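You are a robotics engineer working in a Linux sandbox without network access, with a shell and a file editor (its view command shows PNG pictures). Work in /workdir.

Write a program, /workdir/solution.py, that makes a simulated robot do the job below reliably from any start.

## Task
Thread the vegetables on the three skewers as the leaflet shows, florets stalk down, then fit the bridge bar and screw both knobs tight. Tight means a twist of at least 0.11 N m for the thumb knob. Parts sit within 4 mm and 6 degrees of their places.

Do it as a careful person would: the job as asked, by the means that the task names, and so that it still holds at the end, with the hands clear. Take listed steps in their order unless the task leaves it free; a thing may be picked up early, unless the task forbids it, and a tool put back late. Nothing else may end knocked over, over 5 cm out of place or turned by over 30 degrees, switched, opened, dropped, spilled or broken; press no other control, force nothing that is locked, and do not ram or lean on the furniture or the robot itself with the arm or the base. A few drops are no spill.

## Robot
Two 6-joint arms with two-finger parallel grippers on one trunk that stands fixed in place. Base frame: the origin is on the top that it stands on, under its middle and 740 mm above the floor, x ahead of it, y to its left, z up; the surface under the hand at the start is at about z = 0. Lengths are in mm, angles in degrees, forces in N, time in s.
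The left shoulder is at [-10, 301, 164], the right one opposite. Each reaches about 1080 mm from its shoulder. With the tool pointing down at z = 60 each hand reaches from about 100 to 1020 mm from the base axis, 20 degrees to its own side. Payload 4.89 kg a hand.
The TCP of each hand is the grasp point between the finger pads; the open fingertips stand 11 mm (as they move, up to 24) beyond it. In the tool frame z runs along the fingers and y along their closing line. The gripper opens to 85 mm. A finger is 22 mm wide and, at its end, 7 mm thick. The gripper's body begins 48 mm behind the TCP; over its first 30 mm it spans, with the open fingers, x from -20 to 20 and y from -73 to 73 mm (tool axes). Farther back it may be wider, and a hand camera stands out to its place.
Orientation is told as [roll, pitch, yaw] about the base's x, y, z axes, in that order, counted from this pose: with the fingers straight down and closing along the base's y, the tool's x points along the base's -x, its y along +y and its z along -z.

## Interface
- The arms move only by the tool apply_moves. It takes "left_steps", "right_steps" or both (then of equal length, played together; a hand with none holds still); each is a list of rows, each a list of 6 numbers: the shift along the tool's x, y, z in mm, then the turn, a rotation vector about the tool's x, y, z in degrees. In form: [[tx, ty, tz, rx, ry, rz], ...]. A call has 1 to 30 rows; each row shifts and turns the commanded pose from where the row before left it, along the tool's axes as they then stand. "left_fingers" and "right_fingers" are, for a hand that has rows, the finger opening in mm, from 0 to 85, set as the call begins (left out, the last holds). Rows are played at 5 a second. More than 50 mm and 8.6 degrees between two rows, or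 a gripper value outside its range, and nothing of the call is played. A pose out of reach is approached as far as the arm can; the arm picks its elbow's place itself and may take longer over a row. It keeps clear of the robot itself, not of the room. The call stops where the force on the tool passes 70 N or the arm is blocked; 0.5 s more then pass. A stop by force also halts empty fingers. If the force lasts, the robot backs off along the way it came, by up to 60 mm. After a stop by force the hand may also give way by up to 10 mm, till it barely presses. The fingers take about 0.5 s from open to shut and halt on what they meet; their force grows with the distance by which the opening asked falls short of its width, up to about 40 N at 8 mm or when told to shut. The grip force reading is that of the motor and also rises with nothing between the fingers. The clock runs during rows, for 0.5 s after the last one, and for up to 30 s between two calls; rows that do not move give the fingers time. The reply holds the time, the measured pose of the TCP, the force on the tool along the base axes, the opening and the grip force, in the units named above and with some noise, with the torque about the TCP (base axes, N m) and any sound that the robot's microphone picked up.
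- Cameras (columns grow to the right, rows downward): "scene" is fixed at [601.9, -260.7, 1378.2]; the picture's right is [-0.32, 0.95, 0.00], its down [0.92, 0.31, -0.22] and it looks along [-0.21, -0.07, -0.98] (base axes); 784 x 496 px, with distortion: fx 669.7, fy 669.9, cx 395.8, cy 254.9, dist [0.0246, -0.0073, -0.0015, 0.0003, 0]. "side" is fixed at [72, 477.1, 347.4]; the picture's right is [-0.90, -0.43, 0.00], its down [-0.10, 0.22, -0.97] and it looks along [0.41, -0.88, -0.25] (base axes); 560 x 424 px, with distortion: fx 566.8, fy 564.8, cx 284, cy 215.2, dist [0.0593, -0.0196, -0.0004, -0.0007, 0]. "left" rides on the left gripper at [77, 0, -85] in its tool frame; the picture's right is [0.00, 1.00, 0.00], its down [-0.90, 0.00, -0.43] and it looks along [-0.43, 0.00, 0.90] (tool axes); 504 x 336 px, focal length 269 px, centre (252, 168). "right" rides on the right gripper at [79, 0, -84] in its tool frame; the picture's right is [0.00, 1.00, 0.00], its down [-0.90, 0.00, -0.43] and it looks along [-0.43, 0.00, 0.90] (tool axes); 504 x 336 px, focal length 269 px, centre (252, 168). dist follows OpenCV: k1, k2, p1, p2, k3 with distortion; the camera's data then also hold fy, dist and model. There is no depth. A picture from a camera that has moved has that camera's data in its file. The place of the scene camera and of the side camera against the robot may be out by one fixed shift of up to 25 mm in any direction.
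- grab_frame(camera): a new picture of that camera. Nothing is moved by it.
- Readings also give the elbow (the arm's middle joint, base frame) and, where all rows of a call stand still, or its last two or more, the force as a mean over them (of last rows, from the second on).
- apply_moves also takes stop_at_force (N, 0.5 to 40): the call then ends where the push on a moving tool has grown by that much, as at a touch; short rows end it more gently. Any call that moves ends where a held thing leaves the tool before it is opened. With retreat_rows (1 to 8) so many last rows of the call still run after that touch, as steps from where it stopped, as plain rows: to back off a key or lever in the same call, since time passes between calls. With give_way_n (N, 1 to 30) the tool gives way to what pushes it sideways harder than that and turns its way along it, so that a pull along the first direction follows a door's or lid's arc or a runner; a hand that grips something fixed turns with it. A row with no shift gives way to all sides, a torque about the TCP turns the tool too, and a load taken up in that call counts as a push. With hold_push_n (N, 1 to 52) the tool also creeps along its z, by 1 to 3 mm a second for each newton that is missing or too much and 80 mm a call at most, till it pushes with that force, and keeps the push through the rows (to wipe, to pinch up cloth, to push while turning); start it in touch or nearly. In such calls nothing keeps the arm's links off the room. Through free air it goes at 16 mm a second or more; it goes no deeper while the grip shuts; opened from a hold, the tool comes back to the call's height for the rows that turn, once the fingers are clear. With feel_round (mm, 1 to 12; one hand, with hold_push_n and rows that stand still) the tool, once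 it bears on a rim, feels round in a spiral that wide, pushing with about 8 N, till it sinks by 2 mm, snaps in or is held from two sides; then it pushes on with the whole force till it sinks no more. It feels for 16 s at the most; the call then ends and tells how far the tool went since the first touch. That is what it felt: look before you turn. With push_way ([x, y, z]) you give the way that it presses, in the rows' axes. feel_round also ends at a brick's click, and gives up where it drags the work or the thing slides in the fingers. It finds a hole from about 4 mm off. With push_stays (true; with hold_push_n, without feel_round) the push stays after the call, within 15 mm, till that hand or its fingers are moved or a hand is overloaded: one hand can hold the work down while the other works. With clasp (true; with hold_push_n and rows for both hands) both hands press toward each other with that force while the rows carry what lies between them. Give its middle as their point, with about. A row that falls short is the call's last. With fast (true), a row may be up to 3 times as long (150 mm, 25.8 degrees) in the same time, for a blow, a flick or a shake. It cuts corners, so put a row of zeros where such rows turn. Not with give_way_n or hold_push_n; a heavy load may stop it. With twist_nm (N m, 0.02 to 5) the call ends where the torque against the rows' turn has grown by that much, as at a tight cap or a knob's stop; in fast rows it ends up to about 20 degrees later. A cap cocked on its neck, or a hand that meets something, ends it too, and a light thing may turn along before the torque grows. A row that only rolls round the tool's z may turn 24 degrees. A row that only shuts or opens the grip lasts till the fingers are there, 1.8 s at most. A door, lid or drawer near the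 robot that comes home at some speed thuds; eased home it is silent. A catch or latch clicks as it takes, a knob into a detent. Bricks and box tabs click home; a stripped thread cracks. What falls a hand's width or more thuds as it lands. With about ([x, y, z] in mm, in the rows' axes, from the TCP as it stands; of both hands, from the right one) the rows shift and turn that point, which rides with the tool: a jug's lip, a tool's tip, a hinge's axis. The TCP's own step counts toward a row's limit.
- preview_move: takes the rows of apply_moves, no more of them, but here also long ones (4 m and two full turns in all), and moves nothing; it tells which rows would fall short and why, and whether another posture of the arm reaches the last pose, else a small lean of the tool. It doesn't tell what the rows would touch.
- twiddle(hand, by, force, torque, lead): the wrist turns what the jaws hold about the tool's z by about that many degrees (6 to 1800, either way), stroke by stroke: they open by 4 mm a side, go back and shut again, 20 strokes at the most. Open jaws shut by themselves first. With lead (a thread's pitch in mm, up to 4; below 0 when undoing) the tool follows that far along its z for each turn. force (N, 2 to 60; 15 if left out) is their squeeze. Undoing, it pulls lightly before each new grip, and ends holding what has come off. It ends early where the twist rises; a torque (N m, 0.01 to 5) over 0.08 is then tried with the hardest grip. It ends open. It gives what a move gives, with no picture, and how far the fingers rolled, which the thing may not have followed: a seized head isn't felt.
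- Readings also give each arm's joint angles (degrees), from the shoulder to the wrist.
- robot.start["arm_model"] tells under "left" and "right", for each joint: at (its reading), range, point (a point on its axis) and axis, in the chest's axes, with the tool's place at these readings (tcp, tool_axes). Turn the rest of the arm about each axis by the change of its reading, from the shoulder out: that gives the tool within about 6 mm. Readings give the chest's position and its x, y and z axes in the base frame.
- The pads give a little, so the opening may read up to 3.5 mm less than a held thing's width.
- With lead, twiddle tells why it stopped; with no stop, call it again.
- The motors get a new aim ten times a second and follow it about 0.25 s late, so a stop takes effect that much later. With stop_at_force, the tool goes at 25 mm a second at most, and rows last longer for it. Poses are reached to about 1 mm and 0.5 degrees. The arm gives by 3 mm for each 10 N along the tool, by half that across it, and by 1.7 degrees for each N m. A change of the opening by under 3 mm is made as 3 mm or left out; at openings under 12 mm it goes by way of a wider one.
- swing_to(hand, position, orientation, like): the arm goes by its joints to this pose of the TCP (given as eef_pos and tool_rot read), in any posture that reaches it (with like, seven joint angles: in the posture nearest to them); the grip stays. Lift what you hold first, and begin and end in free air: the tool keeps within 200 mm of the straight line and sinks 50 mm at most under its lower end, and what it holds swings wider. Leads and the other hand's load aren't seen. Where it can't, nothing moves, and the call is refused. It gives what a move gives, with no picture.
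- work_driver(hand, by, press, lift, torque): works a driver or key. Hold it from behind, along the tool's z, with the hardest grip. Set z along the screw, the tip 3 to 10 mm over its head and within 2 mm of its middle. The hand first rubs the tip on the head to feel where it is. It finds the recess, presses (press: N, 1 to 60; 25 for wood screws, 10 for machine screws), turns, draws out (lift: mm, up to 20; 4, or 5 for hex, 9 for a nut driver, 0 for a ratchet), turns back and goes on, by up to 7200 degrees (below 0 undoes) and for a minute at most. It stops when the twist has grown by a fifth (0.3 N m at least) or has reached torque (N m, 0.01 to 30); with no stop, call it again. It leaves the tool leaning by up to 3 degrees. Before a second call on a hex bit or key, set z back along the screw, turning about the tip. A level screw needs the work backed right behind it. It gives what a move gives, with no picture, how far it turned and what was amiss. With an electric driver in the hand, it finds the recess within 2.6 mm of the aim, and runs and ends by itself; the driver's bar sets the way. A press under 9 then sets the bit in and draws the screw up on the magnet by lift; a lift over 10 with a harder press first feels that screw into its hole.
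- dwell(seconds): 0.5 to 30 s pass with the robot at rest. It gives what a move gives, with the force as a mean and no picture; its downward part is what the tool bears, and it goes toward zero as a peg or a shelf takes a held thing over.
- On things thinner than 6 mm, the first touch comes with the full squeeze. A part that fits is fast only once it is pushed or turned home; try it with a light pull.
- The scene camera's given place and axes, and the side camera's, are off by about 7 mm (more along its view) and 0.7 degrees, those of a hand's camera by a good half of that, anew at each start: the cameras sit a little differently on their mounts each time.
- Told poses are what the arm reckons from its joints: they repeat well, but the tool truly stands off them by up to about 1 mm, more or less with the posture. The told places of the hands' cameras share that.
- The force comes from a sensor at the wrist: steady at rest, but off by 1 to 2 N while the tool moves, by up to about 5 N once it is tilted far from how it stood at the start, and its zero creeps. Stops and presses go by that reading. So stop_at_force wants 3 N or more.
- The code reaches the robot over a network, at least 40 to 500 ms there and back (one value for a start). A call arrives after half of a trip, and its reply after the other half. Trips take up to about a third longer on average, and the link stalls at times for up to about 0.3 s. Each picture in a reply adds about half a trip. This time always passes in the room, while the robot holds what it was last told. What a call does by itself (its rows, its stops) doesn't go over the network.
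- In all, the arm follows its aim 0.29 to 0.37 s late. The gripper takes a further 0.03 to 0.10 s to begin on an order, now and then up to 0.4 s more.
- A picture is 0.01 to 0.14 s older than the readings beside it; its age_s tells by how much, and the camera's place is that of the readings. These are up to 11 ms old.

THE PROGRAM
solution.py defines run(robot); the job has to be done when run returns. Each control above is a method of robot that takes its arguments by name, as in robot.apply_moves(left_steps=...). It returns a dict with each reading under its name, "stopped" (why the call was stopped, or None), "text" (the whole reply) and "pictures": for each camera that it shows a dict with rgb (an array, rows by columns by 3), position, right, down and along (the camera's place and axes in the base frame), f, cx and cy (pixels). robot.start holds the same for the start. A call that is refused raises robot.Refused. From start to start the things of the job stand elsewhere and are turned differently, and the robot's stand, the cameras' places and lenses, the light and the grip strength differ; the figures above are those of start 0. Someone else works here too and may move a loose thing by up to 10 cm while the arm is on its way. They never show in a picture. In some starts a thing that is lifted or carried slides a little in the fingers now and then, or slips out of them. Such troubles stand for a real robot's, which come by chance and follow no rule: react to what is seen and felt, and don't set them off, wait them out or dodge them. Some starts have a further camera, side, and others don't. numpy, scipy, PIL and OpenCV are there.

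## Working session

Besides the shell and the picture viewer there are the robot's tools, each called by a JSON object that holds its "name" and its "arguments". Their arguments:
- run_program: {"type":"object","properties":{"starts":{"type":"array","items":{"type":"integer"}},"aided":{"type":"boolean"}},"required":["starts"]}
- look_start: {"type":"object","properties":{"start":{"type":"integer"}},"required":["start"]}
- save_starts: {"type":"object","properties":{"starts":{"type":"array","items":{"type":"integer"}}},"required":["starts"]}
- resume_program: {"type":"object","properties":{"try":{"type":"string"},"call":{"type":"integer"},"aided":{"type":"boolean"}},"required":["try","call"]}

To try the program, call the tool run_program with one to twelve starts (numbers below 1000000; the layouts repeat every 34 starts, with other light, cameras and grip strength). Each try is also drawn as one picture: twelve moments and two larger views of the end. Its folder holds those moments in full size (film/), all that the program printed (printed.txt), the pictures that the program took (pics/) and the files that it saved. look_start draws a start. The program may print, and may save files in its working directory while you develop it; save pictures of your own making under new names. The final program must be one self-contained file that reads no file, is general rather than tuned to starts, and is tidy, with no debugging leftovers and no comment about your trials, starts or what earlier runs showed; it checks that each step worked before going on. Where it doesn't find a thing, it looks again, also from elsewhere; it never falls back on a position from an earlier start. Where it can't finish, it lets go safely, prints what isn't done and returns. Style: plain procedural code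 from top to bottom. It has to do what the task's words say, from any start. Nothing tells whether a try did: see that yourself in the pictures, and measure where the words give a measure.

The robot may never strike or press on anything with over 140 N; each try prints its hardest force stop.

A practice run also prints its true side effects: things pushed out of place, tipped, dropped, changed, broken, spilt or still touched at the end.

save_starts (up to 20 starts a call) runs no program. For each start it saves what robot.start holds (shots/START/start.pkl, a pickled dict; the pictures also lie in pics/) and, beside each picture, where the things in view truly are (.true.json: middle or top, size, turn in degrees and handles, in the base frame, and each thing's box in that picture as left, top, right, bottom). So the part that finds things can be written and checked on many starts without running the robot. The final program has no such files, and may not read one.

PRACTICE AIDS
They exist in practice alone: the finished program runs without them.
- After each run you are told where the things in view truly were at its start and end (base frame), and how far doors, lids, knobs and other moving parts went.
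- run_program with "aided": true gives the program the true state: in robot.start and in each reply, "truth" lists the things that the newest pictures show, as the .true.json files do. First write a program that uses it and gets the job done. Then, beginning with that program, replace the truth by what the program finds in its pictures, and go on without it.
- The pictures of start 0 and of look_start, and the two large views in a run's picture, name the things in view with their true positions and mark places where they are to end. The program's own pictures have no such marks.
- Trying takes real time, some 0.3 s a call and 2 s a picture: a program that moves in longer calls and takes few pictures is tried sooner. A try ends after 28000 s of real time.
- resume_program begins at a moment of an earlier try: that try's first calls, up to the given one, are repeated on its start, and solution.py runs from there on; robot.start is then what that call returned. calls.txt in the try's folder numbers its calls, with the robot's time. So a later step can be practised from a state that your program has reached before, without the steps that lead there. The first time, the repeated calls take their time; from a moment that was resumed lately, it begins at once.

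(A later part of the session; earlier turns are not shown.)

```bash
cd /workdir; for s in 47 64; do echo == $s; awk '/=== knob on 0/{f=1} f' runs/042_start$s/log.txt | grep -E "FAILED|NOT THERE|STOP|refused|EXTRA|False|put_down|drag|twists|try_knob|twiddle" | cut -c1-200; done
```

```text
== 47
 888  877   put_down [ 490.8 -190.2   96.7]
 949 1262   twiddle 720.0 [367.4, -474.2, 142.6] [0.1, -0.05, 0.0] None 
1000 1538   twiddle 720.0 [366.7, -474.0, 139.8] [-0.02, -0.09, 0.02] None 
1052 1806   twiddle 720.0 [365.7, -473.8, 137.6] [0.04, -0.02, 0.0] None 
1104 1850   twiddle 6.0 [365.3, -473.4, 137.7] [0.15, 0.04, 0.01] the twist at the wrist rose to the torque asked for 
1170 2044   twiddle 720.0 [367.3, -605.7, 142.6] [0.11, -0.06, 0.0] None 
1221 2176   twiddle 720.0 [367.1, -606.1, 139.8] [0.13, -0.08, 0.01] None 
1272 2329   twiddle 669.0 [366.6, -606.1, 137.3] [0.09, -0.02, 0.0] the twist at the wrist rose to the torque asked for 
1368 2450   twists 4 0.13 0.18 0.19 0.27 0.25 0.31 0.24 0.22 0.15 0.10 0.12 0.17 0.22 0.28 0.18 0.22 0.26 0.27 0.23 0.20 0.16 0.10 [([366.0, -539.0], -90.0), ('', -7.0), ('', 56.0)]
1383 2503   twists -0.5 0.06 0.04 0.03 0.04 0.04 0.04 0.01 
1390 2541   twists 0.75 0.04 0.11 0.12 0.12 0.06 0.08 0.11 [([365.0, -539.0], -90.0), ('', -7.0), ('', 59.0)]
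1414 2655   twists 4 0.19 0.22 0.18 0.18 0.26 0.26 0.28 0.22 0.15 0.14 0.09 0.10 0.09 0.08 0.11 0.09 0.07 0.17 0.05 0.08 0.09 0.14 [([366.0, -539.0], -90.0), ('', -7.0), ('', 17.0)]
1429 2708   twists -0.5 0.08 0.13 0.20 0.12 0.17 0.20 0.22 
1436 2744   twists 0.75 0.15 0.11 0.21 0.11 0.19 0.16 0.12 [([365.0, -539.0], -90.0), ('', -7.0), ('', 18.0)]
1459 2855   twists 4 0.24 0.16 0.23 0.29 0.21 0.20 0.14 0.12 0.11 0.14 0.15 0.24 0.12 0.24 0.21 0.27 0.17 0.21 0.15 0.13 0.13 0.12 [([366.0, -539.0], -90.0), ('', -8.0), ('', 6.0)]
1474 2904   twists -0.5 0.19 0.19 0.22 0.09 0.13 0.03 0.18 
1481 2941   twists 0.75 0.12 0.04 0.07 -0.03 0.09 0.06 0.09 [([365.0, -539.0], -90.0), ('', -7.0), ('', 8.0)]
1505 3052   twists 4 0.10 0.11 0.25 0.22 0.19 0.19 0.28 0.21 0.17 0.09 0.06 0.11 0.13 0.24 0.20 0.13 0.20 0.29 0.25 0.16 0.16 0.07 [([365.0, -539.0], -90.0), ('', -7.0), ('', 7.0)]
1520 3101   twists -0.5 0.24 0.20 0.23 0.22 0.22 0.07 0.24 
1527 3138   twists 0.75 0.08 0.09 0.01 0.00 0.08 0.10 0.10 [([365.0, -539.0], -89.0), ('', -7.0), ('', 8.0)]
1550 3247   twists 4 0.06 0.16 0.21 0.22 0.22 0.26 0.26 0.23 0.19 0.17 0.11 0.07 0.14 0.19 0.26 0.16 0.19 0.22 0.23 0.24 0.15 0.16 [([366.0, -538.0], -90.0), ('', -7.0), ('', 3.0)]
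1565 3297   twists -0.5 0.17 0.22 0.19 0.18 0.20 0.18 0.17 
1573 3330   twists 0.75 0.10 0.08 0.12 0.09 0.12 0.10 0.12 [([365.0, -538.0], -90.0), ('', -7.0), ('', 4.0)]
1597 3438   twists 4 0.03 0.13 0.17 0.20 0.17 0.20 0.29 0.25 0.19 0.18 0.15 0.11 0.09 0.14 0.20 0.22 0.25 0.16 0.20 0.28 0.21 0.18 [([367.0, -538.0], -91.0), ('', -8.0), ('', -3.0)]
1613 3488   twists -0.5 0.03 0.15 0.12 0.12 -0.00 0.06 0.08 
1620 3526   twists 0.75 0.19 0.15 0.19 0.18 0.19 0.16 0.16 [([365.0, -539.0], -90.0), ('', -8.0), ('', -2.0)]
1644 3635   twists 4 0.13 0.10 0.11 0.11 0.18 0.21 0.23 0.23 0.29 0.26 0.20 0.17 0.14 0.08 0.07 0.19 0.24 0.24 0.15 0.24 0.21 0.23 [([366.0, -539.0], -90.0), ('', -8.0), ('', -5.0)]
1658 3689   twists -0.5 0.02 0.06 -0.01 0.07 0.03 -0.01 -0.00 
1666 3728   twists 0.75 0.25 0.22 0.08 0.16 0.20 0.14 0.17 [([365.0, -539.0], -90.0), ('', -7.0), ('', -5.0)]
1689 3843   twists 4 0.17 0.04 0.06 0.09 0.16 0.23 0.21 0.17 0.21 0.30 0.16 0.22 0.14 0.07 0.09 0.11 0.21 0.19 0.19 0.25 0.29 0.23 [([365.0, -539.0], -90.0), ('', -7.0), ('', -5.0)]
1704 3895   twists -0.5 0.12 0.07 0.11 0.05 0.10 0.09 0.07 
1711 3934   twists 0.75 0.28 0.27 0.21 0.20 0.20 0.19 0.22 [([364.0, -539.0], -90.0), ('', -7.0), ('', -5.0)]
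1734 4049   twists 4 0.19 0.08 0.09 0.12 0.11 0.26 0.12 0.14 0.24 0.22 0.20 0.18 0.15 0.12 0.09 0.12 0.18 0.19 0.20 0.18 0.17 0.26 [([365.0, -539.0], -90.0), ('', -8.0), ('', -11.0)]
1740 4055  try_knob None
1775 4185   twists 4 0.18 0.24 0.24 0.20 0.17 0.12 0.09 0.15 0.18 0.23 0.20 0.22 0.25 0.27 0.20 0.18 0.13 0.10 0.10 0.17 0.22 0.22 [([365.0, -538.0], -90.0), ('', -20.0), ('', -11.0)]
1790 4235   twists -0.5 0.11 0.22 0.16 0.27 0.20 0.21 0.20 
1797 4271   twists 0.75 0.06 0.21 0.17 0.14 0.20 0.17 0.20 [([365.0, -538.0], -90.0), ('', -19.0), ('', -11.0)]
1821 4388   twists 4 0.25 0.28 0.25 0.21 0.15 0.09 0.12 0.14 0.20 0.23 0.19 0.19 0.28 0.29 0.20 0.20 0.13 0.06 0.09 0.14 0.23 0.20 [([365.0, -538.0], -90.0), ('', -21.0), ('', -11.0)]
1835 4433   twists -0.5 0.21 0.25 0.20 0.10 0.22 0.21 0.17 
1843 4467   twists 0.75 0.17 0.26 0.25 0.23 0.17 0.24 0.18 [([365.0, -538.0], -90.0), ('', -21.0), ('', -11.0)]
1848 4474  try_knob 2
1867 4529   twists -0.5 0.10 0.08 0.10 0.07 0.11 -0.01 0.08 
1874 4569   twists 0.75 0.20 0.16 0.23 0.23 0.16 0.25 0.27 [([365.0, -538.0], -90.0), ('', -21.0), ('', -10.0)]
1898 4684   twists 4 0.23 0.14 0.11 0.06 0.10 0.20 0.21 0.25 0.20 0.18 0.25 0.28 0.18 0.12 0.15 0.05 0.12 0.12 0.15 0.21 0.18 0.20 [([366.0, -537.0], -90.0), ('', -21.0), ('', -15.0)]
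1912 4739   twists -0.5 -0.03 0.09 0.02 0.03 0.02 0.04 0.06 
1920 4779   twists 0.75 0.19 0.19 0.19 0.16 0.20 0.23 0.19 [([365.0, -537.0], -90.0), ('', -21.0), ('', -13.0)]
1943 4893   twists 4 0.28 0.20 0.09 0.13 0.06 0.12 0.21 0.28 0.24 0.19 0.28 0.26 0.26 0.19 0.15 0.10 0.13 0.04 0.22 0.17 0.18 0.12 [([366.0, -537.0], -91.0), ('', -22.0), ('', -14.0)]
1958 4946   twists -0.5 0.14 -0.01 0.14 0.15 0.11 0.14 0.16 
1965 4985   twists 0.75 0.12 0.09 0.16 0.15 0.17 0.23 0.25 [([365.0, -537.0], -90.0), ('', -21.0), ('', -14.0)]
1989 5100   twists 4 0.22 0.24 0.12 0.07 0.12 -0.03 0.19 0.21 0.25 0.18 0.26 0.26 0.12 0.17 0.22 0.18 0.25 0.14 0.16 0.13 0.10 0.10 [([367.0, -536.0], -91.0), ('', -22.0), ('', -32.0)]
2003 5149   twists -0.5 0.11 0.18 0.13 0.15 0.20 0.20 0.21 
2011 5186   twists 0.75 0.05 0.08 0.09 0.14 0.12 0.18 0.18 [([365.0, -538.0], -91.0), ('', -22.0), ('', -31.0)]
2034 5290   twists 4 0.30 0.19 0.17 0.25 0.30 0.23 0.14 0.03 0.10 0.08 0.12 0.22 0.18 0.17 0.24 0.24 0.24 0.16 0.16 0.12 0.12 0.16 [([365.0, -537.0], -91.0), ('', -22.0), ('', -32.0)]
2049 5341   twists -0.5 0.15 0.15 0.06 0.17 0.12 0.06 0.18 
2056 5375   twists 0.75 0.10 0.12 0.14 0.17 0.18 0.16 0.04 [([365.0, -538.0], -91.0), ('', -22.0), ('', -30.0)]
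2080 5474   twists 4 0.27 0.17 0.17 0.17 0.26 0.23 0.18 0.12 0.06 0.15 0.18 0.25 0.23 0.18 0.24 0.29 0.22 0.19 0.11 0.12 0.06 0.14 [([365.0, -537.0], -91.0), ('', -22.0), ('', -31.0)]
2094 5519   twists -0.5 0.15 0.04 0.02 0.17 0.04 0.21 0.18 
2102 5550   twists 0.75 0.13 0.17 0.13 0.18 0.19 0.17 0.11 [([364.0, -538.0], -91.0), ('', -21.0), ('', -29.0)]
2125 5648   twists 4 0.17 0.18 0.18 0.29 0.24 0.23 0.14 0.15 0.10 0.12 0.20 0.29 0.23 0.17 0.28 0.31 0.22 0.12 0.14 0.08 0.10 0.16 [([365.0, -536.0], -91.0), ('', -22.0), ('', -31.0)]
2140 5701   twists -0.5 0.12 0.01 0.14 0.02 0.04 0.02 0.11 
2147 5738   twists 0.75 0.16 0.17 0.16 0.19 0.04 0.15 0.17 [([364.0, -537.0], -91.0), ('', -22.0), ('', -30.0)]
2171 5844   twists 4 0.22 0.27 0.17 0.22 0.20 0.25 0.17 0.07 0.11 0.12 0.15 0.15 0.11 0.22 0.19 0.23 0.22 0.26 0.16 0.18 0.17 0.14 [([366.0, -536.0], -92.0), ('', -23.0), ('', -39.0)]
2186 5894   twists -0.5 0.21 0.15 0.15 0.17 0.17 0.17 0.19 
2193 5931   twists 0.75 0.03 0.12 0.03 0.07 0.11 0.12 0.12 [([364.0, -538.0], -91.0), ('', -22.0), ('', -38.0)]
2216 6041   twists 4 0.08 0.18 0.27 0.14 0.20 0.20 0.26 0.19 0.14 0.13 0.08 0.14 0.17 0.25 0.25 0.18 0.28 0.26 0.19 0.22 0.15 0.10 [([366.0, -536.0], -92.0), ('', -23.0), ('', -39.0)]
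2232 6090   twists -0.5 0.16 0.11 0.16 0.13 0.10 0.07 0.18 
2239 6127   twists 0.75 0.12 0.10 0.08 0.10 0.12 0.07 0.05 [([364.0, -538.0], -91.0), ('', -22.0), ('', -37.0)]
2262 6239   twists 4 0.13 0.17 0.23 0.17 0.26 0.28 0.21 0.14 0.15 0.13 0.13 0.14 0.21 0.22 0.25 0.21 0.25 0.30 0.24 0.18 0.15 0.14 [([365.0, -537.0], -92.0), ('', -22.0), ('', -38.0)]
2268 6248  try_knob None
2288 6293   twists -0.5 0.07 0.22 0.20 0.21 0.20 0.21 0.23 
2295 6325   twists 0.75 -0.10 0.25 0.22 0.26 0.20 0.21 0.21 [([365.0, -536.0], -92.0), ('', -22.0), ('', -38.0)]
2301 6331  try_knob 0
2320 6379   twists -0.5 0.15 0.29 0.19 0.24 0.13 0.21 0.17 
2327 6415   twists 0.75 0.07 0.07 0.06 0.08 0.08 0.00 0.05 [([364.0, -536.0], -92.0), ('', -22.0), ('', -37.0)]
2350 6520   twists 4 0.22 0.18 0.26 0.16 0.21 0.25 0.22 0.12 0.11 0.06 0.07 0.15 0.18 0.23 0.15 0.18 0.26 0.28 0.18 0.14 0.14 0.08 [([366.0, -535.0], -92.0), ('', -22.0), ('', -38.0)]
2365 6569   twists -0.5 0.06 0.12 0.19 0.17 0.20 0.23 0.15 
2373 6603   twists 0.75 0.07 0.11 0.07 0.11 0.09 0.11 0.06 [([365.0, -535.0], -92.0), ('', -22.0), ('', -36.0)]
2396 6705   twists 4 0.16 0.29 0.19 0.21 0.25 0.26 0.21 0.09 0.12 0.11 0.10 0.16 0.20 0.24 0.18 0.17 0.25 0.21 0.24 0.22 0.17 0.12 [([367.0, -534.0], -93.0), ('', -23.0), ('', -41.0)]
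2411 6750   twists -0.5 0.15 0.17 0.17 0.19 0.12 0.18 0.19 
2418 6783   twists 0.75 0.13 0.10 -0.01 0.09 0.10 0.07 0.08 [([365.0, -535.0], -92.0), ('', -22.0), ('', -39.0)]
2441 6891   twists 4 0.12 0.16 0.19 0.24 0.16 0.28 0.27 0.19 0.15 0.12 -0.01 0.03 0.16 0.15 0.25 0.24 0.16 0.23 0.23 0.21 0.15 0.16 [([365.0, -535.0], -92.0), ('', -22.0), ('', -46.0)]
2456 6941   twists -0.5 0.13 0.17 0.19 0.16 0.10 0.07 0.06 
2464 6975   twists 0.75 0.13 0.11 0.19 0.13 0.13 0.13 0.13 [([364.0, -535.0], -92.0), ('', -22.0), ('', -45.0)]
2487 7074   twists 4 0.08 0.07 0.16 0.27 0.18 0.17 0.22 0.31 0.20 0.13 0.12 0.14 0.08 0.08 0.17 0.26 0.16 0.17 0.23 0.30 0.26 0.23 [([367.0, -533.0], -94.0), ('', -24.0), ('', -51.0)]
2502 7117   twists -0.5 0.10 0.15 -0.02 0.01 -0.01 -0.02 0.05 
2509 7147   twists 0.75 0.20 0.25 0.20 0.17 0.20 0.18 0.20 [([364.0, -536.0], -93.0), ('', -23.0), ('', -50.0)]
2533 7234   twists 4 0.19 0.09 0.12 0.13 0.18 0.23 0.21 0.16 0.21 0.21 0.18 0.14 0.15 0.08 0.12 0.15 0.27 0.22 0.19 0.27 0.25 0.16 [([365.0, -535.0], -93.0), ('', -23.0), ('', -51.0)]
2549 7272   twists -0.5 -0.03 0.06 0.04 0.07 0.09 0.02 0.10 
2556 7305   twists 0.75 0.18 0.10 0.17 0.24 0.18 0.17 0.15 [([364.0, -535.0], -93.0), ('', -23.0), ('', -50.0)]
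2579 7401   twists 4 0.08 0.02 0.05 0.09 0.19 0.25 0.13 0.18 0.21 0.28 0.24 0.19 0.12 0.03 0.14 0.11 0.19 0.21 0.18 0.25 0.29 0.22 [([365.0, -534.0], -93.0), ('', -23.0), ('', -53.0)]
2595 7444   twists -0.5 0.10 0.10 0.12 0.07 0.05 0.01 0.08 
2602 7478   twists 0.75 0.26 0.23 0.23 0.23 0.23 0.15 0.18 [([363.0, -535.0], -93.0), ('', -23.0), ('', -52.0)]
2625 7583   twists 4 0.17 0.14 0.09 0.13 0.06 0.27 0.19 0.18 0.26 0.26 0.21 0.21 0.12 0.11 0.13 0.12 0.20 0.26 0.19 0.22 0.26 0.24 [([366.0, -534.0], -94.0), ('', -24.0), ('', -56.0)]
2640 7632   twists -0.5 0.09 0.08 0.05 0.07 0.06 0.08 0.09 
2647 7667   twists 0.75 0.20 0.25 0.27 0.27 0.29 0.17 0.22 [([363.0, -536.0], -94.0), ('', -23.0), ('', -55.0)]
2670 7765   twists 4 0.21 0.17 0.13 0.12 0.14 0.18 0.24 0.19 0.20 0.27 0.17 0.24 0.15 0.09 0.08 0.12 0.13 0.21 0.22 0.21 0.22 0.28 [([364.0, -535.0], -94.0), ('', -24.0), ('', -56.0)]
2685 7811   twists -0.5 0.04 -0.00 0.06 0.07 0.08 0.05 0.11 
2692 7843   twists 0.75 0.25 0.28 0.18 0.27 0.24 0.26 0.24 [([363.0, -536.0], -93.0), ('', -23.0), ('', -56.0)]
2716 7943   twists 4 0.23 0.17 0.13 0.10 0.13 0.16 0.24 0.23 0.12 0.21 0.23 0.15 0.13 0.10 0.06 0.11 0.16 0.18 0.24 0.18 0.25 0.30 [([364.0, -534.0], -94.0), ('', -24.0), ('', -57.0)]
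2721 7948  try_knob None
2740 7989   twists -0.5 0.18 0.25 0.15 0.24 0.12 0.13 0.18 
2748 8019   twists 0.75 0.21 0.14 0.18 0.15 0.21 0.19 0.17 [([364.0, -534.0], -94.0), ('', -22.0), ('', -57.0)]
2771 8113   twists 4 0.24 0.28 0.30 0.22 0.16 0.13 0.10 0.16 0.16 0.27 0.24 0.21 0.26 0.31 0.25 0.20 0.16 0.11 0.12 0.18 0.19 0.22 [([364.0, -534.0], -94.0), ('', -25.0), ('', -57.0)]
2785 8152   twists -0.5 0.26 0.14 0.24 0.26 0.22 0.22 0.21 
2793 8182   twists 0.75 0.22 0.20 0.25 0.23 0.22 0.22 0.16 [([364.0, -534.0], -94.0), ('', -25.0), ('', -57.0)]
2798 8187  try_knob 1
2817 8228   twists -0.5 0.05 0.04 0.07 0.02 0.03 0.07 -0.00 
2825 8260   twists 0.75 0.22 0.25 0.22 0.28 0.25 0.21 0.26 [([364.0, -534.0], -94.0), ('', -25.0), ('', -56.0)]
2848 8358   twists 4 0.19 0.17 0.11 0.12 0.17 0.18 0.20 0.15 0.20 0.22 0.25 0.24 0.16 0.05 0.04 0.13 0.14 0.20 0.23 0.11 0.22 0.29 [([365.0, -533.0], -95.0), ('', -26.0), ('', -59.0)]
2863 8404   twists -0.5 0.07 -0.06 -0.01 -0.03 -0.01 0.09 0.01 
2870 8436   twists 0.75 0.26 0.27 0.25 0.26 0.21 0.29 0.19 [([364.0, -533.0], -94.0), ('', -25.0), ('', -58.0)]
2893 8534   twists 4 0.23 0.20 0.13 0.11 0.03 0.16 0.26 0.26 0.19 0.22 0.23 0.21 0.16 0.09 0.09 0.10 0.18 0.19 0.23 0.15 0.21 0.30 [([365.0, -532.0], -95.0), ('', -26.0), ('', -61.0)]
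2908 8583   twists -0.5 0.03 0.03 0.02 0.03 0.03 0.04 0.01 
2916 8626   twists 0.75 0.08 0.08 0.08 0.10 0.08 0.07 0.09 [([364.0, -533.0], -95.0), ('', -25.0), ('', -63.0)]
2939 8729   twists 4 0.09 0.25 0.09 0.21 0.24 0.22 0.12 0.13 0.08 0.12 0.25 0.25 0.24 0.26 0.24 0.25 0.19 0.17 0.06 0.09 0.12 0.21 [([364.0, -533.0], -95.0), ('', -26.0), ('', -76.0)]
2954 8777   twists -0.5 0.07 0.10 0.03 0.07 0.15 0.13 0.13 
2961 8808   twists 0.75 0.18 0.19 0.15 0.18 0.26 0.26 0.22 [([363.0, -533.0], -94.0), ('', -25.0), ('', -75.0)]
2984 8902   twists 4 0.24 0.20 0.27 0.21 0.17 0.15 0.16 0.05 0.09 0.11 0.27 0.24 0.23 0.25 0.26 0.23 0.18 0.13 0.12 0.10 0.15 0.18 [([365.0, -532.0], -95.0), ('', -26.0), ('', -76.0)]
2999 8944   twists -0.5 0.11 0.07 0.10 0.08 0.15 0.15 0.07 
3006 8974   twists 0.75 0.16 0.11 0.15 0.21 0.15 0.23 0.23 [([363.0, -533.0], -95.0), ('', -25.0), ('', -75.0)]
3029 9078   twists 4 0.19 0.17 0.26 0.28 0.27 0.15 0.15 0.06 0.09 0.18 0.17 0.22 0.22 0.22 0.26 0.26 0.22 0.17 0.14 0.09 0.14 0.20 [([366.0, -531.0], -96.0), ('', -27.0), ('', -77.0)]
3044 9121   twists -0.5 0.16 0.07 0.15 0.15 0.05 0.11 0.13 
3051 9152   twists 0.75 0.21 0.10 0.17 0.11 0.08 0.25 0.27 [([363.0, -533.0], -95.0), ('', -26.0), ('', -76.0)]
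3075 9249   twists 4 0.24 0.16 0.25 0.20 0.25 0.15 0.09 0.09 0.04 0.12 0.12 0.20 0.16 0.23 0.27 0.26 0.23 0.18 0.14 0.07 0.14 0.18 [([365.0, -531.0], -96.0), ('', -27.0), ('', -78.0)]
3091 9295   twists -0.5 0.12 0.05 0.15 0.12 0.15 0.20 0.13 
3098 9325   twists 0.75 0.12 0.17 0.15 0.14 0.21 0.19 0.22 [([362.0, -533.0], -95.0), ('', -26.0), ('', -77.0)]
3121 9416   twists 4 0.25 0.17 0.26 0.30 0.25 0.18 0.17 0.07 0.06 0.08 0.14 0.27 0.11 0.20 0.26 0.21 0.21 0.19 0.17 0.06 0.13 0.18 [([365.0, -532.0], -97.0), ('', -27.0), ('', -79.0)]
3137 9462   twists -0.5 0.13 0.06 0.03 0.16 0.17 0.15 0.20 
3144 9493   twists 0.75 0.14 0.17 0.06 0.19 0.15 0.15 0.15 [([363.0, -534.0], -96.0), ('', -27.0), ('', -78.0)]
3167 9593   twists 4 0.24 0.17 0.25 0.30 0.28 0.17 0.16 0.15 0.12 0.11 0.17 0.21 0.14 0.24 0.22 0.20 0.20 0.15 0.09 0.09 0.11 0.18 [([362.0, -534.0], -96.0), ('', -26.0), ('', -78.0)]
3183 9646   twists -0.5 0.10 0.13 0.09 0.16 0.08 0.12 0.15 
3190 9682   twists 0.75 0.05 0.14 0.16 0.15 0.15 0.18 0.19 [([362.0, -533.0], -96.0), ('', -26.0), ('', -77.0)]
3214 9794   twists 4 0.24 0.21 0.28 0.26 0.21 0.20 0.14 0.14 0.08 0.16 0.10 0.27 0.17 0.18 0.30 0.24 0.15 0.19 0.08 0.09 0.10 0.17 [([364.0, -532.0], -97.0), ('', -27.0), ('', -79.0)]
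3220 9800  try_knob None
3239 9846   twists -0.5 0.15 0.22 0.24 0.19 0.20 0.23 0.14 
3246 9880   twists 0.75 0.25 0.19 0.21 0.17 0.19 0.22 0.19 [([364.0, -532.0], -97.0), ('', -26.0), ('', -79.0)]
< truncated lines 139-202 >
... -225.0], -90.0), ('', -63.0), ('', 15.0)]
2589 6159   twists -0.5 0.06 0.08 0.11 0.07 0.08 0.03 0.13 
2597 6200   twists 0.75 0.12 0.02 -0.01 0.05 0.10 0.10 0.10 [([369.0, -225.0], -90.0), ('', -63.0), ('', 16.0)]
2621 6323   twists 4 0.29 0.27 0.14 0.28 0.30 0.22 0.20 0.12 0.11 0.12 0.18 0.19 0.24 0.19 0.23 0.26 0.24 0.16 0.17 0.10 0.12 0.13 [([369.0, -225.0], -90.0), ('', -62.0), ('', 15.0)]
2638 6377   twists -0.5 0.08 0.11 0.11 0.09 0.12 0.08 0.08 
2645 6413   twists 0.75 0.09 0.12 0.12 0.23 0.15 0.17 0.17 [([369.0, -224.0], -90.0), ('', -62.0), ('', 17.0)]
2671 6533   twists 4 0.26 0.18 0.21 0.15 0.28 0.22 0.02 0.15 0.10 0.15 0.05 0.25 0.30 0.17 0.23 0.26 0.21 0.17 0.11 0.05 0.10 0.12 [([369.0, -224.0], -90.0), ('', -62.0), ('', 15.0)]
2686 6582   twists -0.5 0.08 0.07 0.16 0.17 0.11 0.11 0.11 
2694 6619   twists 0.75 0.06 0.19 0.20 0.11 0.08 0.13 0.18 [([369.0, -224.0], -90.0), ('', -62.0), ('', 16.0)]
2720 6736   twists 4 0.08 0.16 0.16 0.20 0.32 0.11 0.19 0.12 0.04 0.03 0.19 0.21 0.23 0.20 0.32 0.31 0.29 0.26 0.14 0.11 0.15 0.08 [([369.0, -224.0], -90.0), ('', -62.0), ('', 15.0)]
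2735 6785   twists -0.5 0.09 0.12 0.06 0.13 0.10 0.10 0.11 
2742 6826   twists 0.75 0.10 0.09 0.19 0.12 0.09 0.10 0.08 [([369.0, -224.0], -90.0), ('', -62.0), ('', 16.0)]
2768 6953   twists 4 0.34 0.25 0.12 0.25 0.26 0.23 0.11 0.14 0.10 -0.05 0.14 0.25 0.28 0.26 0.24 0.26 0.09 0.15 0.16 0.04 0.13 0.07 [([369.0, -224.0], -90.0), ('', -62.0), ('', 15.0)]
2784 7000   twists -0.5 0.05 0.13 0.09 0.08 0.17 0.15 0.10 
2791 7036   twists 0.75 0.12 0.08 0.05 0.14 0.06 0.07 0.14 [([369.0, -224.0], -90.0), ('', -62.0), ('', 16.0)]
2817 7140   twists 4 0.24 0.17 0.23 0.11 0.24 0.18 0.15 0.08 -0.02 0.19 0.22 0.19 0.25 0.16 0.20 0.25 0.22 0.19 0.13 0.13 0.10 0.09 [([369.0, -224.0], -90.0), ('', -62.0), ('', 15.0)]
2832 7180   twists -0.5 0.03 0.04 0.09 0.04 0.13 0.10 0.10 
2841 7215   twists 0.75 0.06 0.01 0.11 0.13 0.12 0.12 0.04 [([369.0, -224.0], -90.0), ('', -62.0), ('', 16.0)]
2866 7315   twists 4 0.33 0.28 0.17 0.12 0.32 0.20 0.20 0.18 0.16 0.03 0.23 0.21 0.30 0.19 0.27 0.25 0.23 0.25 0.13 0.09 0.12 0.11 [([369.0, -224.0], -90.0), ('', -62.0), ('', 15.0)]
2881 7364   twists -0.5 0.02 0.07 0.06 0.09 0.07 0.11 0.16 
2889 7399   twists 0.75 0.05 0.07 0.15 0.10 0.11 0.10 0.10 [([369.0, -224.0], -90.0), ('', -62.0), ('', 16.0)]
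2915 7518   twists 4 0.24 0.25 0.08 0.25 0.29 0.24 0.20 0.00 0.01 0.08 0.23 0.23 0.35 0.15 0.26 0.28 0.24 0.20 0.21 0.10 0.13 0.15 [([369.0, -224.0], -90.0), ('', -62.0), ('', 15.0)]
2930 7572   twists -0.5 0.05 0.07 0.11 0.11 0.13 0.09 0.09 
2937 7612   twists 0.75 0.12 0.02 0.16 0.08 0.07 0.09 0.11 [([369.0, -224.0], -90.0), ('', -61.0), ('', 16.0)]
2963 7725   twists 4 0.30 0.15 0.23 0.35 0.33 0.29 0.22 0.15 0.10 -0.02 0.25 0.28 0.32 0.19 0.21 0.26 0.28 0.18 0.18 0.11 0.03 0.12 [([369.0, -224.0], -90.0), ('', -61.0), ('', 15.0)]
2969 7730  try_knob None
2989 7778   twists -0.5 0.03 0.03 0.05 0.04 0.10 0.05 0.11 
2997 7816   twists 0.75 0.11 0.17 0.16 0.22 0.22 0.18 0.16 [([369.0, -224.0], -90.0), ('', -62.0), ('', 15.0)]
3012 7881   twists 4 0.28 0.37 0.32 0.30 0.23 0.17 0.17 0.22 0.29 0.36 0.25 0.29 0.37 0.31 [([369.0, -224.0], -90.0), ('', -63.0), ('', 15.0)]
3026 7928   twists -0.5 0.06 0.05 0.05 0.05 0.12 0.05 0.09 
3034 7964   twists 0.75 0.13 0.18 0.20 0.24 0.24 0.23 0.31 [([369.0, -224.0], -90.0), ('', -63.0), ('', 15.0)]
3049 8026   twists 4 0.33 0.36 0.30 0.28 0.24 0.16 0.22 0.23 0.31 0.38 0.29 0.36 0.38 0.34 [([369.0, -224.0], -90.0), ('', -63.0), ('', 15.0)]
3064 8072   twists -0.5 0.07 0.05 0.11 0.05 0.10 0.05 0.09 
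3071 8108   twists 0.75 0.14 0.17 0.17 0.22 0.23 0.20 0.20 [([368.0, -224.0], -90.0), ('', -63.0), ('', 15.0)]
3087 8173   twists 4 0.37 0.39 0.33 0.29 0.23 0.18 0.22 0.28 0.27 0.33 0.30 0.33 0.39 0.35 [([368.0, -224.0], -90.0), ('', -64.0), ('', 15.0)]
3101 8219   twists -0.5 0.04 0.05 0.12 0.08 0.09 0.11 0.06 
3108 8255   twists 0.75 0.13 0.20 0.20 0.17 0.18 0.18 0.26 [([368.0, -224.0], -90.0), ('', -64.0), ('', 15.0)]
3124 8319   twists 4 0.35 0.39 0.34 0.30 0.24 0.22 0.22 0.25 0.30 0.35 0.29 0.35 0.38 0.37 [([368.0, -224.0], -90.0), ('', -64.0), ('', 15.0)]
3138 8366   twists -0.5 0.02 0.07 0.04 0.07 0.07 0.04 0.07 
3146 8401   twists 0.75 0.16 0.24 0.19 0.17 0.23 0.21 0.29 [([368.0, -224.0], -90.0), ('', -64.0), ('', 15.0)]
3161 8464   twists 4 0.36 0.39 0.31 0.29 0.25 0.18 0.20 0.23 0.31 0.35 0.27 0.35 0.41 0.33 [([368.0, -224.0], -90.0), ('', -64.0), ('', 15.0)]
3176 8511   twists -0.5 0.06 0.06 0.07 0.05 0.09 0.12 0.07 
3184 8550   twists 0.75 0.12 0.20 0.24 0.22 0.22 0.25 0.29 [([368.0, -224.0], -90.0), ('', -64.0), ('', 15.0)]
3199 8618   twists 4 0.34 0.37 0.35 0.30 0.25 0.18 0.18 0.25 0.32 0.35 0.28 0.34 0.37 0.36 [([368.0, -224.0], -91.0), ('', -64.0), ('', 15.0)]
3214 8665   twists -0.5 0.05 0.04 0.07 0.06 0.09 0.05 0.11 
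3222 8703   twists 0.75 0.15 0.20 0.22 0.22 0.27 0.21 0.30 [([368.0, -224.0], -91.0), ('', -64.0), ('', 15.0)]
3237 8774   twists 4 0.31 0.34 0.30 0.31 0.25 0.18 0.22 0.22 0.25 0.34 0.27 0.31 0.34 0.32 [([368.0, -224.0], -91.0), ('', -64.0), ('', 15.0)]
3251 8819   twists -0.5 0.03 0.06 0.06 0.08 0.05 0.06 0.11 
3259 8855   twists 0.75 0.12 0.19 0.18 0.18 0.23 0.21 0.20 [([369.0, -224.0], -91.0), ('', -64.0), ('', 15.0)]
3275 8921   twists 4 0.32 0.35 0.27 0.29 0.25 0.17 0.19 0.22 0.27 0.36 0.24 0.31 0.35 0.34 [([369.0, -224.0], -91.0), ('', -64.0), ('', 15.0)]
3289 8965   twists -0.5 0.06 0.07 0.10 0.06 0.08 0.09 0.11 
3297 9002   twists 0.75 0.11 0.21 0.21 0.22 0.22 0.22 0.26 [([369.0, -224.0], -91.0), ('', -64.0), ('', 15.0)]
3312 9072   twists 4 0.36 0.36 0.34 0.32 0.28 0.19 0.20 0.22 0.27 0.38 0.29 0.34 0.37 0.36 [([369.0, -224.0], -91.0), ('', -64.0), ('', 15.0)]
3318 9077  try_knob None
3337 9123   twists -0.5 0.08 0.12 0.18 0.21 0.09 0.18 0.16 
3345 9157   twists 0.75 0.12 0.18 0.18 0.20 0.22 0.20 0.22 [([368.0, -224.0], -91.0), ('', -64.0), ('', 16.0)]
3351 9163  try_knob 0
3371 9206   twists -0.5 0.03 0.03 0.02 0.01 0.07 0.02 0.07 
3378 9238   twists 0.75 0.16 0.21 0.22 0.26 0.24 0.24 0.32 [([369.0, -224.0], -91.0), ('', -64.0), ('', 16.0)]
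3394 9300   twists 4 0.36 0.37 0.32 0.28 0.26 0.20 0.21 0.27 0.34 0.38 0.32 0.33 0.39 0.37 [([369.0, -224.0], -91.0), ('', -64.0), ('', 16.0)]
3409 9345   twists -0.5 0.03 0.06 0.07 0.06 0.09 0.05 0.09 
3416 9378   twists 0.75 0.14 0.18 0.20 0.23 0.22 0.21 0.28 [([369.0, -224.0], -91.0), ('', -64.0), ('', 16.0)]
3432 9437   twists 4 0.33 0.38 0.35 0.31 0.25 0.20 0.19 0.28 0.32 0.37 0.30 0.34 0.41 0.35 [([369.0, -224.0], -91.0), ('', -64.0), ('', 16.0)]
3446 9480   twists -0.5 0.01 0.01 0.05 0.08 0.03 0.05 0.09 
3454 9515   twists 0.75 0.12 0.17 0.24 0.20 0.23 0.21 0.26 [([368.0, -224.0], -91.0), ('', -64.0), ('', 16.0)]
3469 9582   twists 4 0.33 0.36 0.33 0.29 0.25 0.19 0.19 0.26 0.28 0.36 0.30 0.34 0.38 0.38 [([368.0, -224.0], -91.0), ('', -64.0), ('', 16.0)]
3483 9631   twists -0.5 0.04 0.03 0.03 0.06 0.02 0.04 0.08 
3491 9670   twists 0.75 0.15 0.21 0.21 0.20 0.24 0.22 0.30 [([368.0, -224.0], -91.0), ('', -64.0), ('', 16.0)]
3506 9741   twists 4 0.37 0.39 0.35 0.31 0.25 0.22 0.20 0.24 0.32 0.37 0.31 0.34 0.38 0.35 [([368.0, -224.0], -91.0), ('', -64.0), ('', 16.0)]
3521 9791   twists -0.5 0.04 0.06 0.04 0.12 0.05 0.07 0.04 
3528 9833   twists 0.75 0.16 0.20 0.21 0.18 0.21 0.21 0.22 [([368.0, -224.0], -91.0), ('', -64.0), ('', 16.0)]
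3544 9899   twists 4 0.34 0.39 0.33 0.30 0.25 0.18 0.20 0.25 0.30 0.34 0.27 0.35 0.42 0.36 [([368.0, -224.0], -91.0), ('', -64.0), ('', 16.0)]
3558 9944   twists -0.5 0.03 0.02 0.05 0.03 0.07 0.08 0.04 
3566 9978   twists 0.75 0.13 0.20 0.21 0.22 0.24 0.25 0.29 [([368.0, -224.0], -91.0), ('', -64.0), ('', 16.0)]
3581 10038   twists 4 0.37 0.39 0.34 0.31 0.27 0.19 0.23 0.27 0.32 0.40 0.32 0.33 0.39 0.37 [([368.0, -224.0], -91.0), ('', -64.0), ('', 16.0)]
3596 10081   twists -0.5 0.03 0.03 0.03 0.04 0.03 0.08 0.05 
3603 10117   twists 0.75 0.19 0.22 0.22 0.18 0.20 0.20 0.27 [([368.0, -224.0], -91.0), ('', -64.0), ('', 16.0)]
3619 10177   twists 4 0.37 0.39 0.32 0.31 0.27 0.21 0.23 0.27 0.29 0.37 0.29 0.34 0.38 0.38 [([368.0, -224.0], -91.0), ('', -64.0), ('', 16.0)]
3633 10220   twists -0.5 -0.05 0.08 0.10 0.07 0.07 0.07 0.07 
3640 10255   twists 0.75 0.14 0.23 0.23 0.18 0.22 0.23 0.33 [([368.0, -224.0], -91.0), ('', -64.0), ('', 16.0)]
3656 10317   twists 4 0.37 0.39 0.36 0.32 0.28 0.20 0.23 0.26 0.34 0.36 0.30 0.36 0.38 0.36 [([368.0, -224.0], -91.0), ('', -64.0), ('', 16.0)]
3670 10360   twists -0.5 0.03 0.02 0.03 0.07 0.05 0.08 0.05 
3678 10396   twists 0.75 0.17 0.20 0.23 0.21 0.23 0.22 0.29 [([368.0, -224.0], -91.0), ('', -64.0), ('', 16.0)]
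3693 10464   twists 4 0.37 0.39 0.38 0.30 0.26 0.21 0.25 0.27 0.33 0.38 0.30 0.36 0.41 0.36 [([368.0, -224.0], -91.0), ('', -64.0), ('', 16.0)]
3699 10471  try_knob None
3718 10524   twists -0.5 0.05 0.01 0.03 0.08 0.12 0.07 0.02 
3726 10564   twists 0.75 0.11 0.09 0.15 0.17 0.16 0.19 0.21 [([368.0, -224.0], -91.0), ('', -64.0), ('', 17.0)]
3751 10695   twists 4 0.28 0.22 0.19 0.30 0.23 0.27 0.08 0.16 0.08 0.13 0.20 0.33 0.07 0.25 0.24 0.26 0.27 0.19 0.13 0.12 0.10 0.24 [([368.0, -223.0], -91.0), ('', -64.0), ('', 14.0)]
3767 10749   twists -0.5 0.08 0.07 0.07 0.08 0.06 0.08 0.11 
3774 10789   twists 0.75 0.14 0.02 0.06 0.05 0.11 0.09 0.10 [([368.0, -223.0], -91.0), ('', -64.0), ('', 15.0)]
3800 10916   twists 4 0.15 0.21 0.19 0.29 0.29 0.27 0.20 0.16 0.03 0.17 0.27 0.20 0.24 0.20 0.26 0.24 0.23 0.21 0.15 0.13 0.01 0.06 [([368.0, -223.0], -91.0), ('', -64.0), ('', 14.0)]
3815 10970   twists -0.5 0.06 0.05 0.05 0.02 0.06 0.11 0.01 
3823 11010   twists 0.75 0.07 0.11 0.09 0.10 0.10 0.10 0.10 [([368.0, -223.0], -91.0), ('', -64.0), ('', 15.0)]
3849 11142   twists 4 0.25 0.14 0.25 0.25 0.32 0.29 0.16 0.20 0.08 0.07 0.11 0.21 0.16 0.23 0.22 0.28 0.26 0.09 0.24 0.11 0.07 0.07 [([368.0, -223.0], -91.0), ('', -63.0), ('', 14.0)]
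3864 11197   twists -0.5 0.07 0.07 0.14 0.08 0.08 0.12 0.09 
3871 11238   twists 0.75 0.08 0.06 0.11 0.12 0.18 0.10 0.19 [([368.0, -223.0], -91.0), ('', -63.0), ('', 15.0)]
3897 11367   twists 4 0.34 0.31 0.26 0.33 0.36 0.22 0.28 0.18 0.06 0.10 0.20 0.20 0.26 0.16 0.30 0.31 0.27 0.24 0.11 0.11 0.11 0.09 [([368.0, -223.0], -91.0), ('', -63.0), ('', 14.0)]
3913 11423   twists -0.5 0.09 0.08 0.09 0.05 0.16 0.06 0.12 
3921 11470   twists 0.75 0.05 0.05 0.09 0.14 0.15 0.11 0.06 [([368.0, -223.0], -91.0), ('', -63.0), ('', 15.0)]
3946 11596   twists 4 0.34 0.31 0.28 0.28 0.36 0.31 0.10 0.11 0.08 0.15 0.18 0.20 0.23 0.22 0.25 0.31 0.31 0.18 0.17 0.11 0.18 0.11 [([368.0, -223.0], -91.0), ('', -63.0), ('', 14.0)]
3961 11651   twists -0.5 0.06 0.05 0.07 0.07 0.09 0.07 0.05 
3969 11692   twists 0.75 0.17 0.05 0.14 0.19 0.17 0.14 0.17 [([368.0, -223.0], -91.0), ('', -63.0), ('', 15.0)]
3995 11823   twists 4 0.20 0.28 0.25 0.25 0.30 0.23 0.23 0.16 0.04 -0.02 0.10 0.22 0.27 0.14 0.23 0.27 0.28 0.23 0.11 0.13 0.04 0.11 [([368.0, -223.0], -91.0), ('', -63.0), ('', 14.0)]
4010 11877   twists -0.5 0.05 0.08 0.10 0.14 0.11 0.06 0.11 
4017 11918   twists 0.75 0.04 0.09 0.03 0.16 0.08 0.01 0.15 [([368.0, -223.0], -91.0), ('', -63.0), ('', 16.0)]
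4043 12049   twists 4 0.22 0.13 0.20 0.25 0.31 0.26 0.19 0.17 0.00 0.17 0.22 0.17 0.23 0.19 0.19 0.26 0.20 0.23 0.18 0.10 0.03 0.07 [([368.0, -223.0], -91.0), ('', -63.0), ('', 14.0)]
4058 12105   twists -0.5 0.03 0.04 0.13 0.04 0.08 0.07 0.12 
4067 12149   twists 0.75 0.15 0.06 0.07 0.05 0.14 0.08 0.09 [([368.0, -223.0], -91.0), ('', -63.0), ('', 16.0)]
4092 12275   twists 4 0.33 0.23 0.19 0.28 0.24 0.23 0.17 -0.01 0.10 0.12 0.15 0.15 0.28 0.17 0.28 0.27 0.18 0.15 0.20 0.14 0.07 0.06 [([368.0, -223.0], -91.0), ('', -63.0), ('', 14.0)]
4107 12324   twists -0.5 0.06 0.09 0.08 0.09 0.13 0.11 0.11 
4114 12354   twists 0.75 0.09 0.16 0.13 0.15 0.19 0.08 0.11 [([368.0, -223.0], -91.0), ('', -62.0), ('', 15.0)]
4141 12455   twists 4 0.26 0.28 0.09 0.29 0.30 0.30 0.23 0.20 0.10 -0.02 0.02 0.28 0.26 0.18 0.16 0.30 0.23 0.25 0.14 0.03 0.02 0.15 [([368.0, -223.0], -91.0), ('', -62.0), ('', 14.0)]
4147 12462  try_knob None
4167 12503   twists -0.5 0.04 0.08 0.05 0.08 0.05 0.05 0.06 
4175 12536   twists 0.75 0.12 0.19 0.20 0.23 0.22 0.22 0.22 [([367.0, -223.0], -91.0), ('', -64.0), ('', 14.0)]
4190 12591   twists 4 0.34 0.40 0.33 0.30 0.26 0.16 0.20 0.26 0.30 0.35 0.32 0.34 0.38 0.34 [([367.0, -223.0], -91.0), ('', -65.0), ('', 14.0)]
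4204 12634   twists -0.5 0.06 0.10 0.10 0.09 0.11 0.11 0.10 
4212 12667   twists 0.75 0.11 0.20 0.19 0.19 0.18 0.19 0.28 [([367.0, -223.0], -91.0), ('', -65.0), ('', 14.0)]
4227 12729   twists 4 0.35 0.38 0.30 0.28 0.24 0.19 0.21 0.23 0.29 0.35 0.27 0.33 0.39 0.32 [([367.0, -223.0], -92.0), ('', -65.0), ('', 14.0)]
4241 12773   twists -0.5 0.02 0.04 0.04 0.07 0.08 0.05 0.07 
4249 12808   twists 0.75 0.15 0.23 0.20 0.18 0.18 0.21 0.28 [([367.0, -223.0], -92.0), ('', -65.0), ('', 14.0)]
4264 12870   twists 4 0.29 0.39 0.35 0.27 0.24 0.21 0.17 0.22 0.30 0.37 0.26 0.32 0.38 0.34 [([367.0, -223.0], -92.0), ('', -65.0), ('', 14.0)]
4279 12914   twists -0.5 0.03 0.06 0.09 0.09 0.08 0.07 0.10 
4286 12954   twists 0.75 0.14 0.22 0.22 0.23 0.23 0.20 0.26 [([367.0, -223.0], -92.0), ('', -65.0), ('', 14.0)]
4302 13018   twists 4 0.33 0.39 0.32 0.29 0.22 0.16 0.21 0.26 0.28 0.36 0.28 0.33 0.40 0.32 [([367.0, -223.0], -92.0), ('', -65.0), ('', 14.0)]
4316 13071   twists -0.5 0.07 0.06 0.08 0.10 0.08 0.09 0.10 
4324 13112   twists 0.75 0.10 0.17 0.20 0.20 0.20 0.16 0.29 [([367.0, -223.0], -92.0), ('', -65.0), ('', 14.0)]
4339 13185   twists 4 0.34 0.36 0.33 0.28 0.24 0.19 0.18 0.26 0.29 0.36 0.28 0.32 0.38 0.34 [([367.0, -223.0], -92.0), ('', -65.0), ('', 14.0)]
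4354 13244   twists -0.5 0.10 0.07 0.09 0.12 0.09 0.10 0.07 
4362 13283   twists 0.75 0.13 0.22 0.20 0.21 0.20 0.21 0.31 [([367.0, -223.0], -92.0), ('', -65.0), ('', 14.0)]
4378 13356   twists 4 0.33 0.37 0.29 0.30 0.24 0.13 0.20 0.25 0.26 0.36 0.27 0.31 0.35 0.27 [([367.0, -223.0], -92.0), ('', -65.0), ('', 14.0)]
4392 13408   twists -0.5 0.04 0.06 0.04 0.10 0.08 0.05 0.04 
4400 13448   twists 0.75 0.15 0.20 0.14 0.16 0.20 0.22 0.29 [([367.0, -223.0], -92.0), ('', -65.0), ('', 14.0)]
4416 13514   twists 4 0.34 0.34 0.35 0.29 0.23 0.20 0.19 0.22 0.30 0.36 0.27 0.33 0.38 0.38 [([368.0, -223.0], -92.0), ('', -65.0), ('', 14.0)]
4430 13565   twists -0.5 0.05 0.04 0.10 0.07 0.05 0.10 0.06 
4438 13604   twists 0.75 0.14 0.15 0.16 0.21 0.17 0.24 0.21 [([367.0, -223.0], -92.0), ('', -65.0), ('', 14.0)]
4453 13676   twists 4 0.34 0.37 0.32 0.30 0.24 0.18 0.20 0.24 0.26 0.35 0.27 0.26 0.35 0.32 [([368.0, -223.0], -92.0), ('', -65.0), ('', 14.0)]
4467 13724   twists -0.5 0.08 0.07 0.07 0.06 0.07 0.10 0.08 
4475 13766   twists 0.75 0.13 0.14 0.18 0.20 0.14 0.17 0.27 [([368.0, -223.0], -92.0), ('', -65.0), ('', 14.0)]
4491 13839   twists 4 0.34 0.37 0.33 0.29 0.24 0.18 0.20 0.22 0.26 0.38 0.28 0.23 0.36 0.36 [([368.0, -222.0], -92.0), ('', -65.0), ('', 14.0)]
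4498 13845  try_knob None
```

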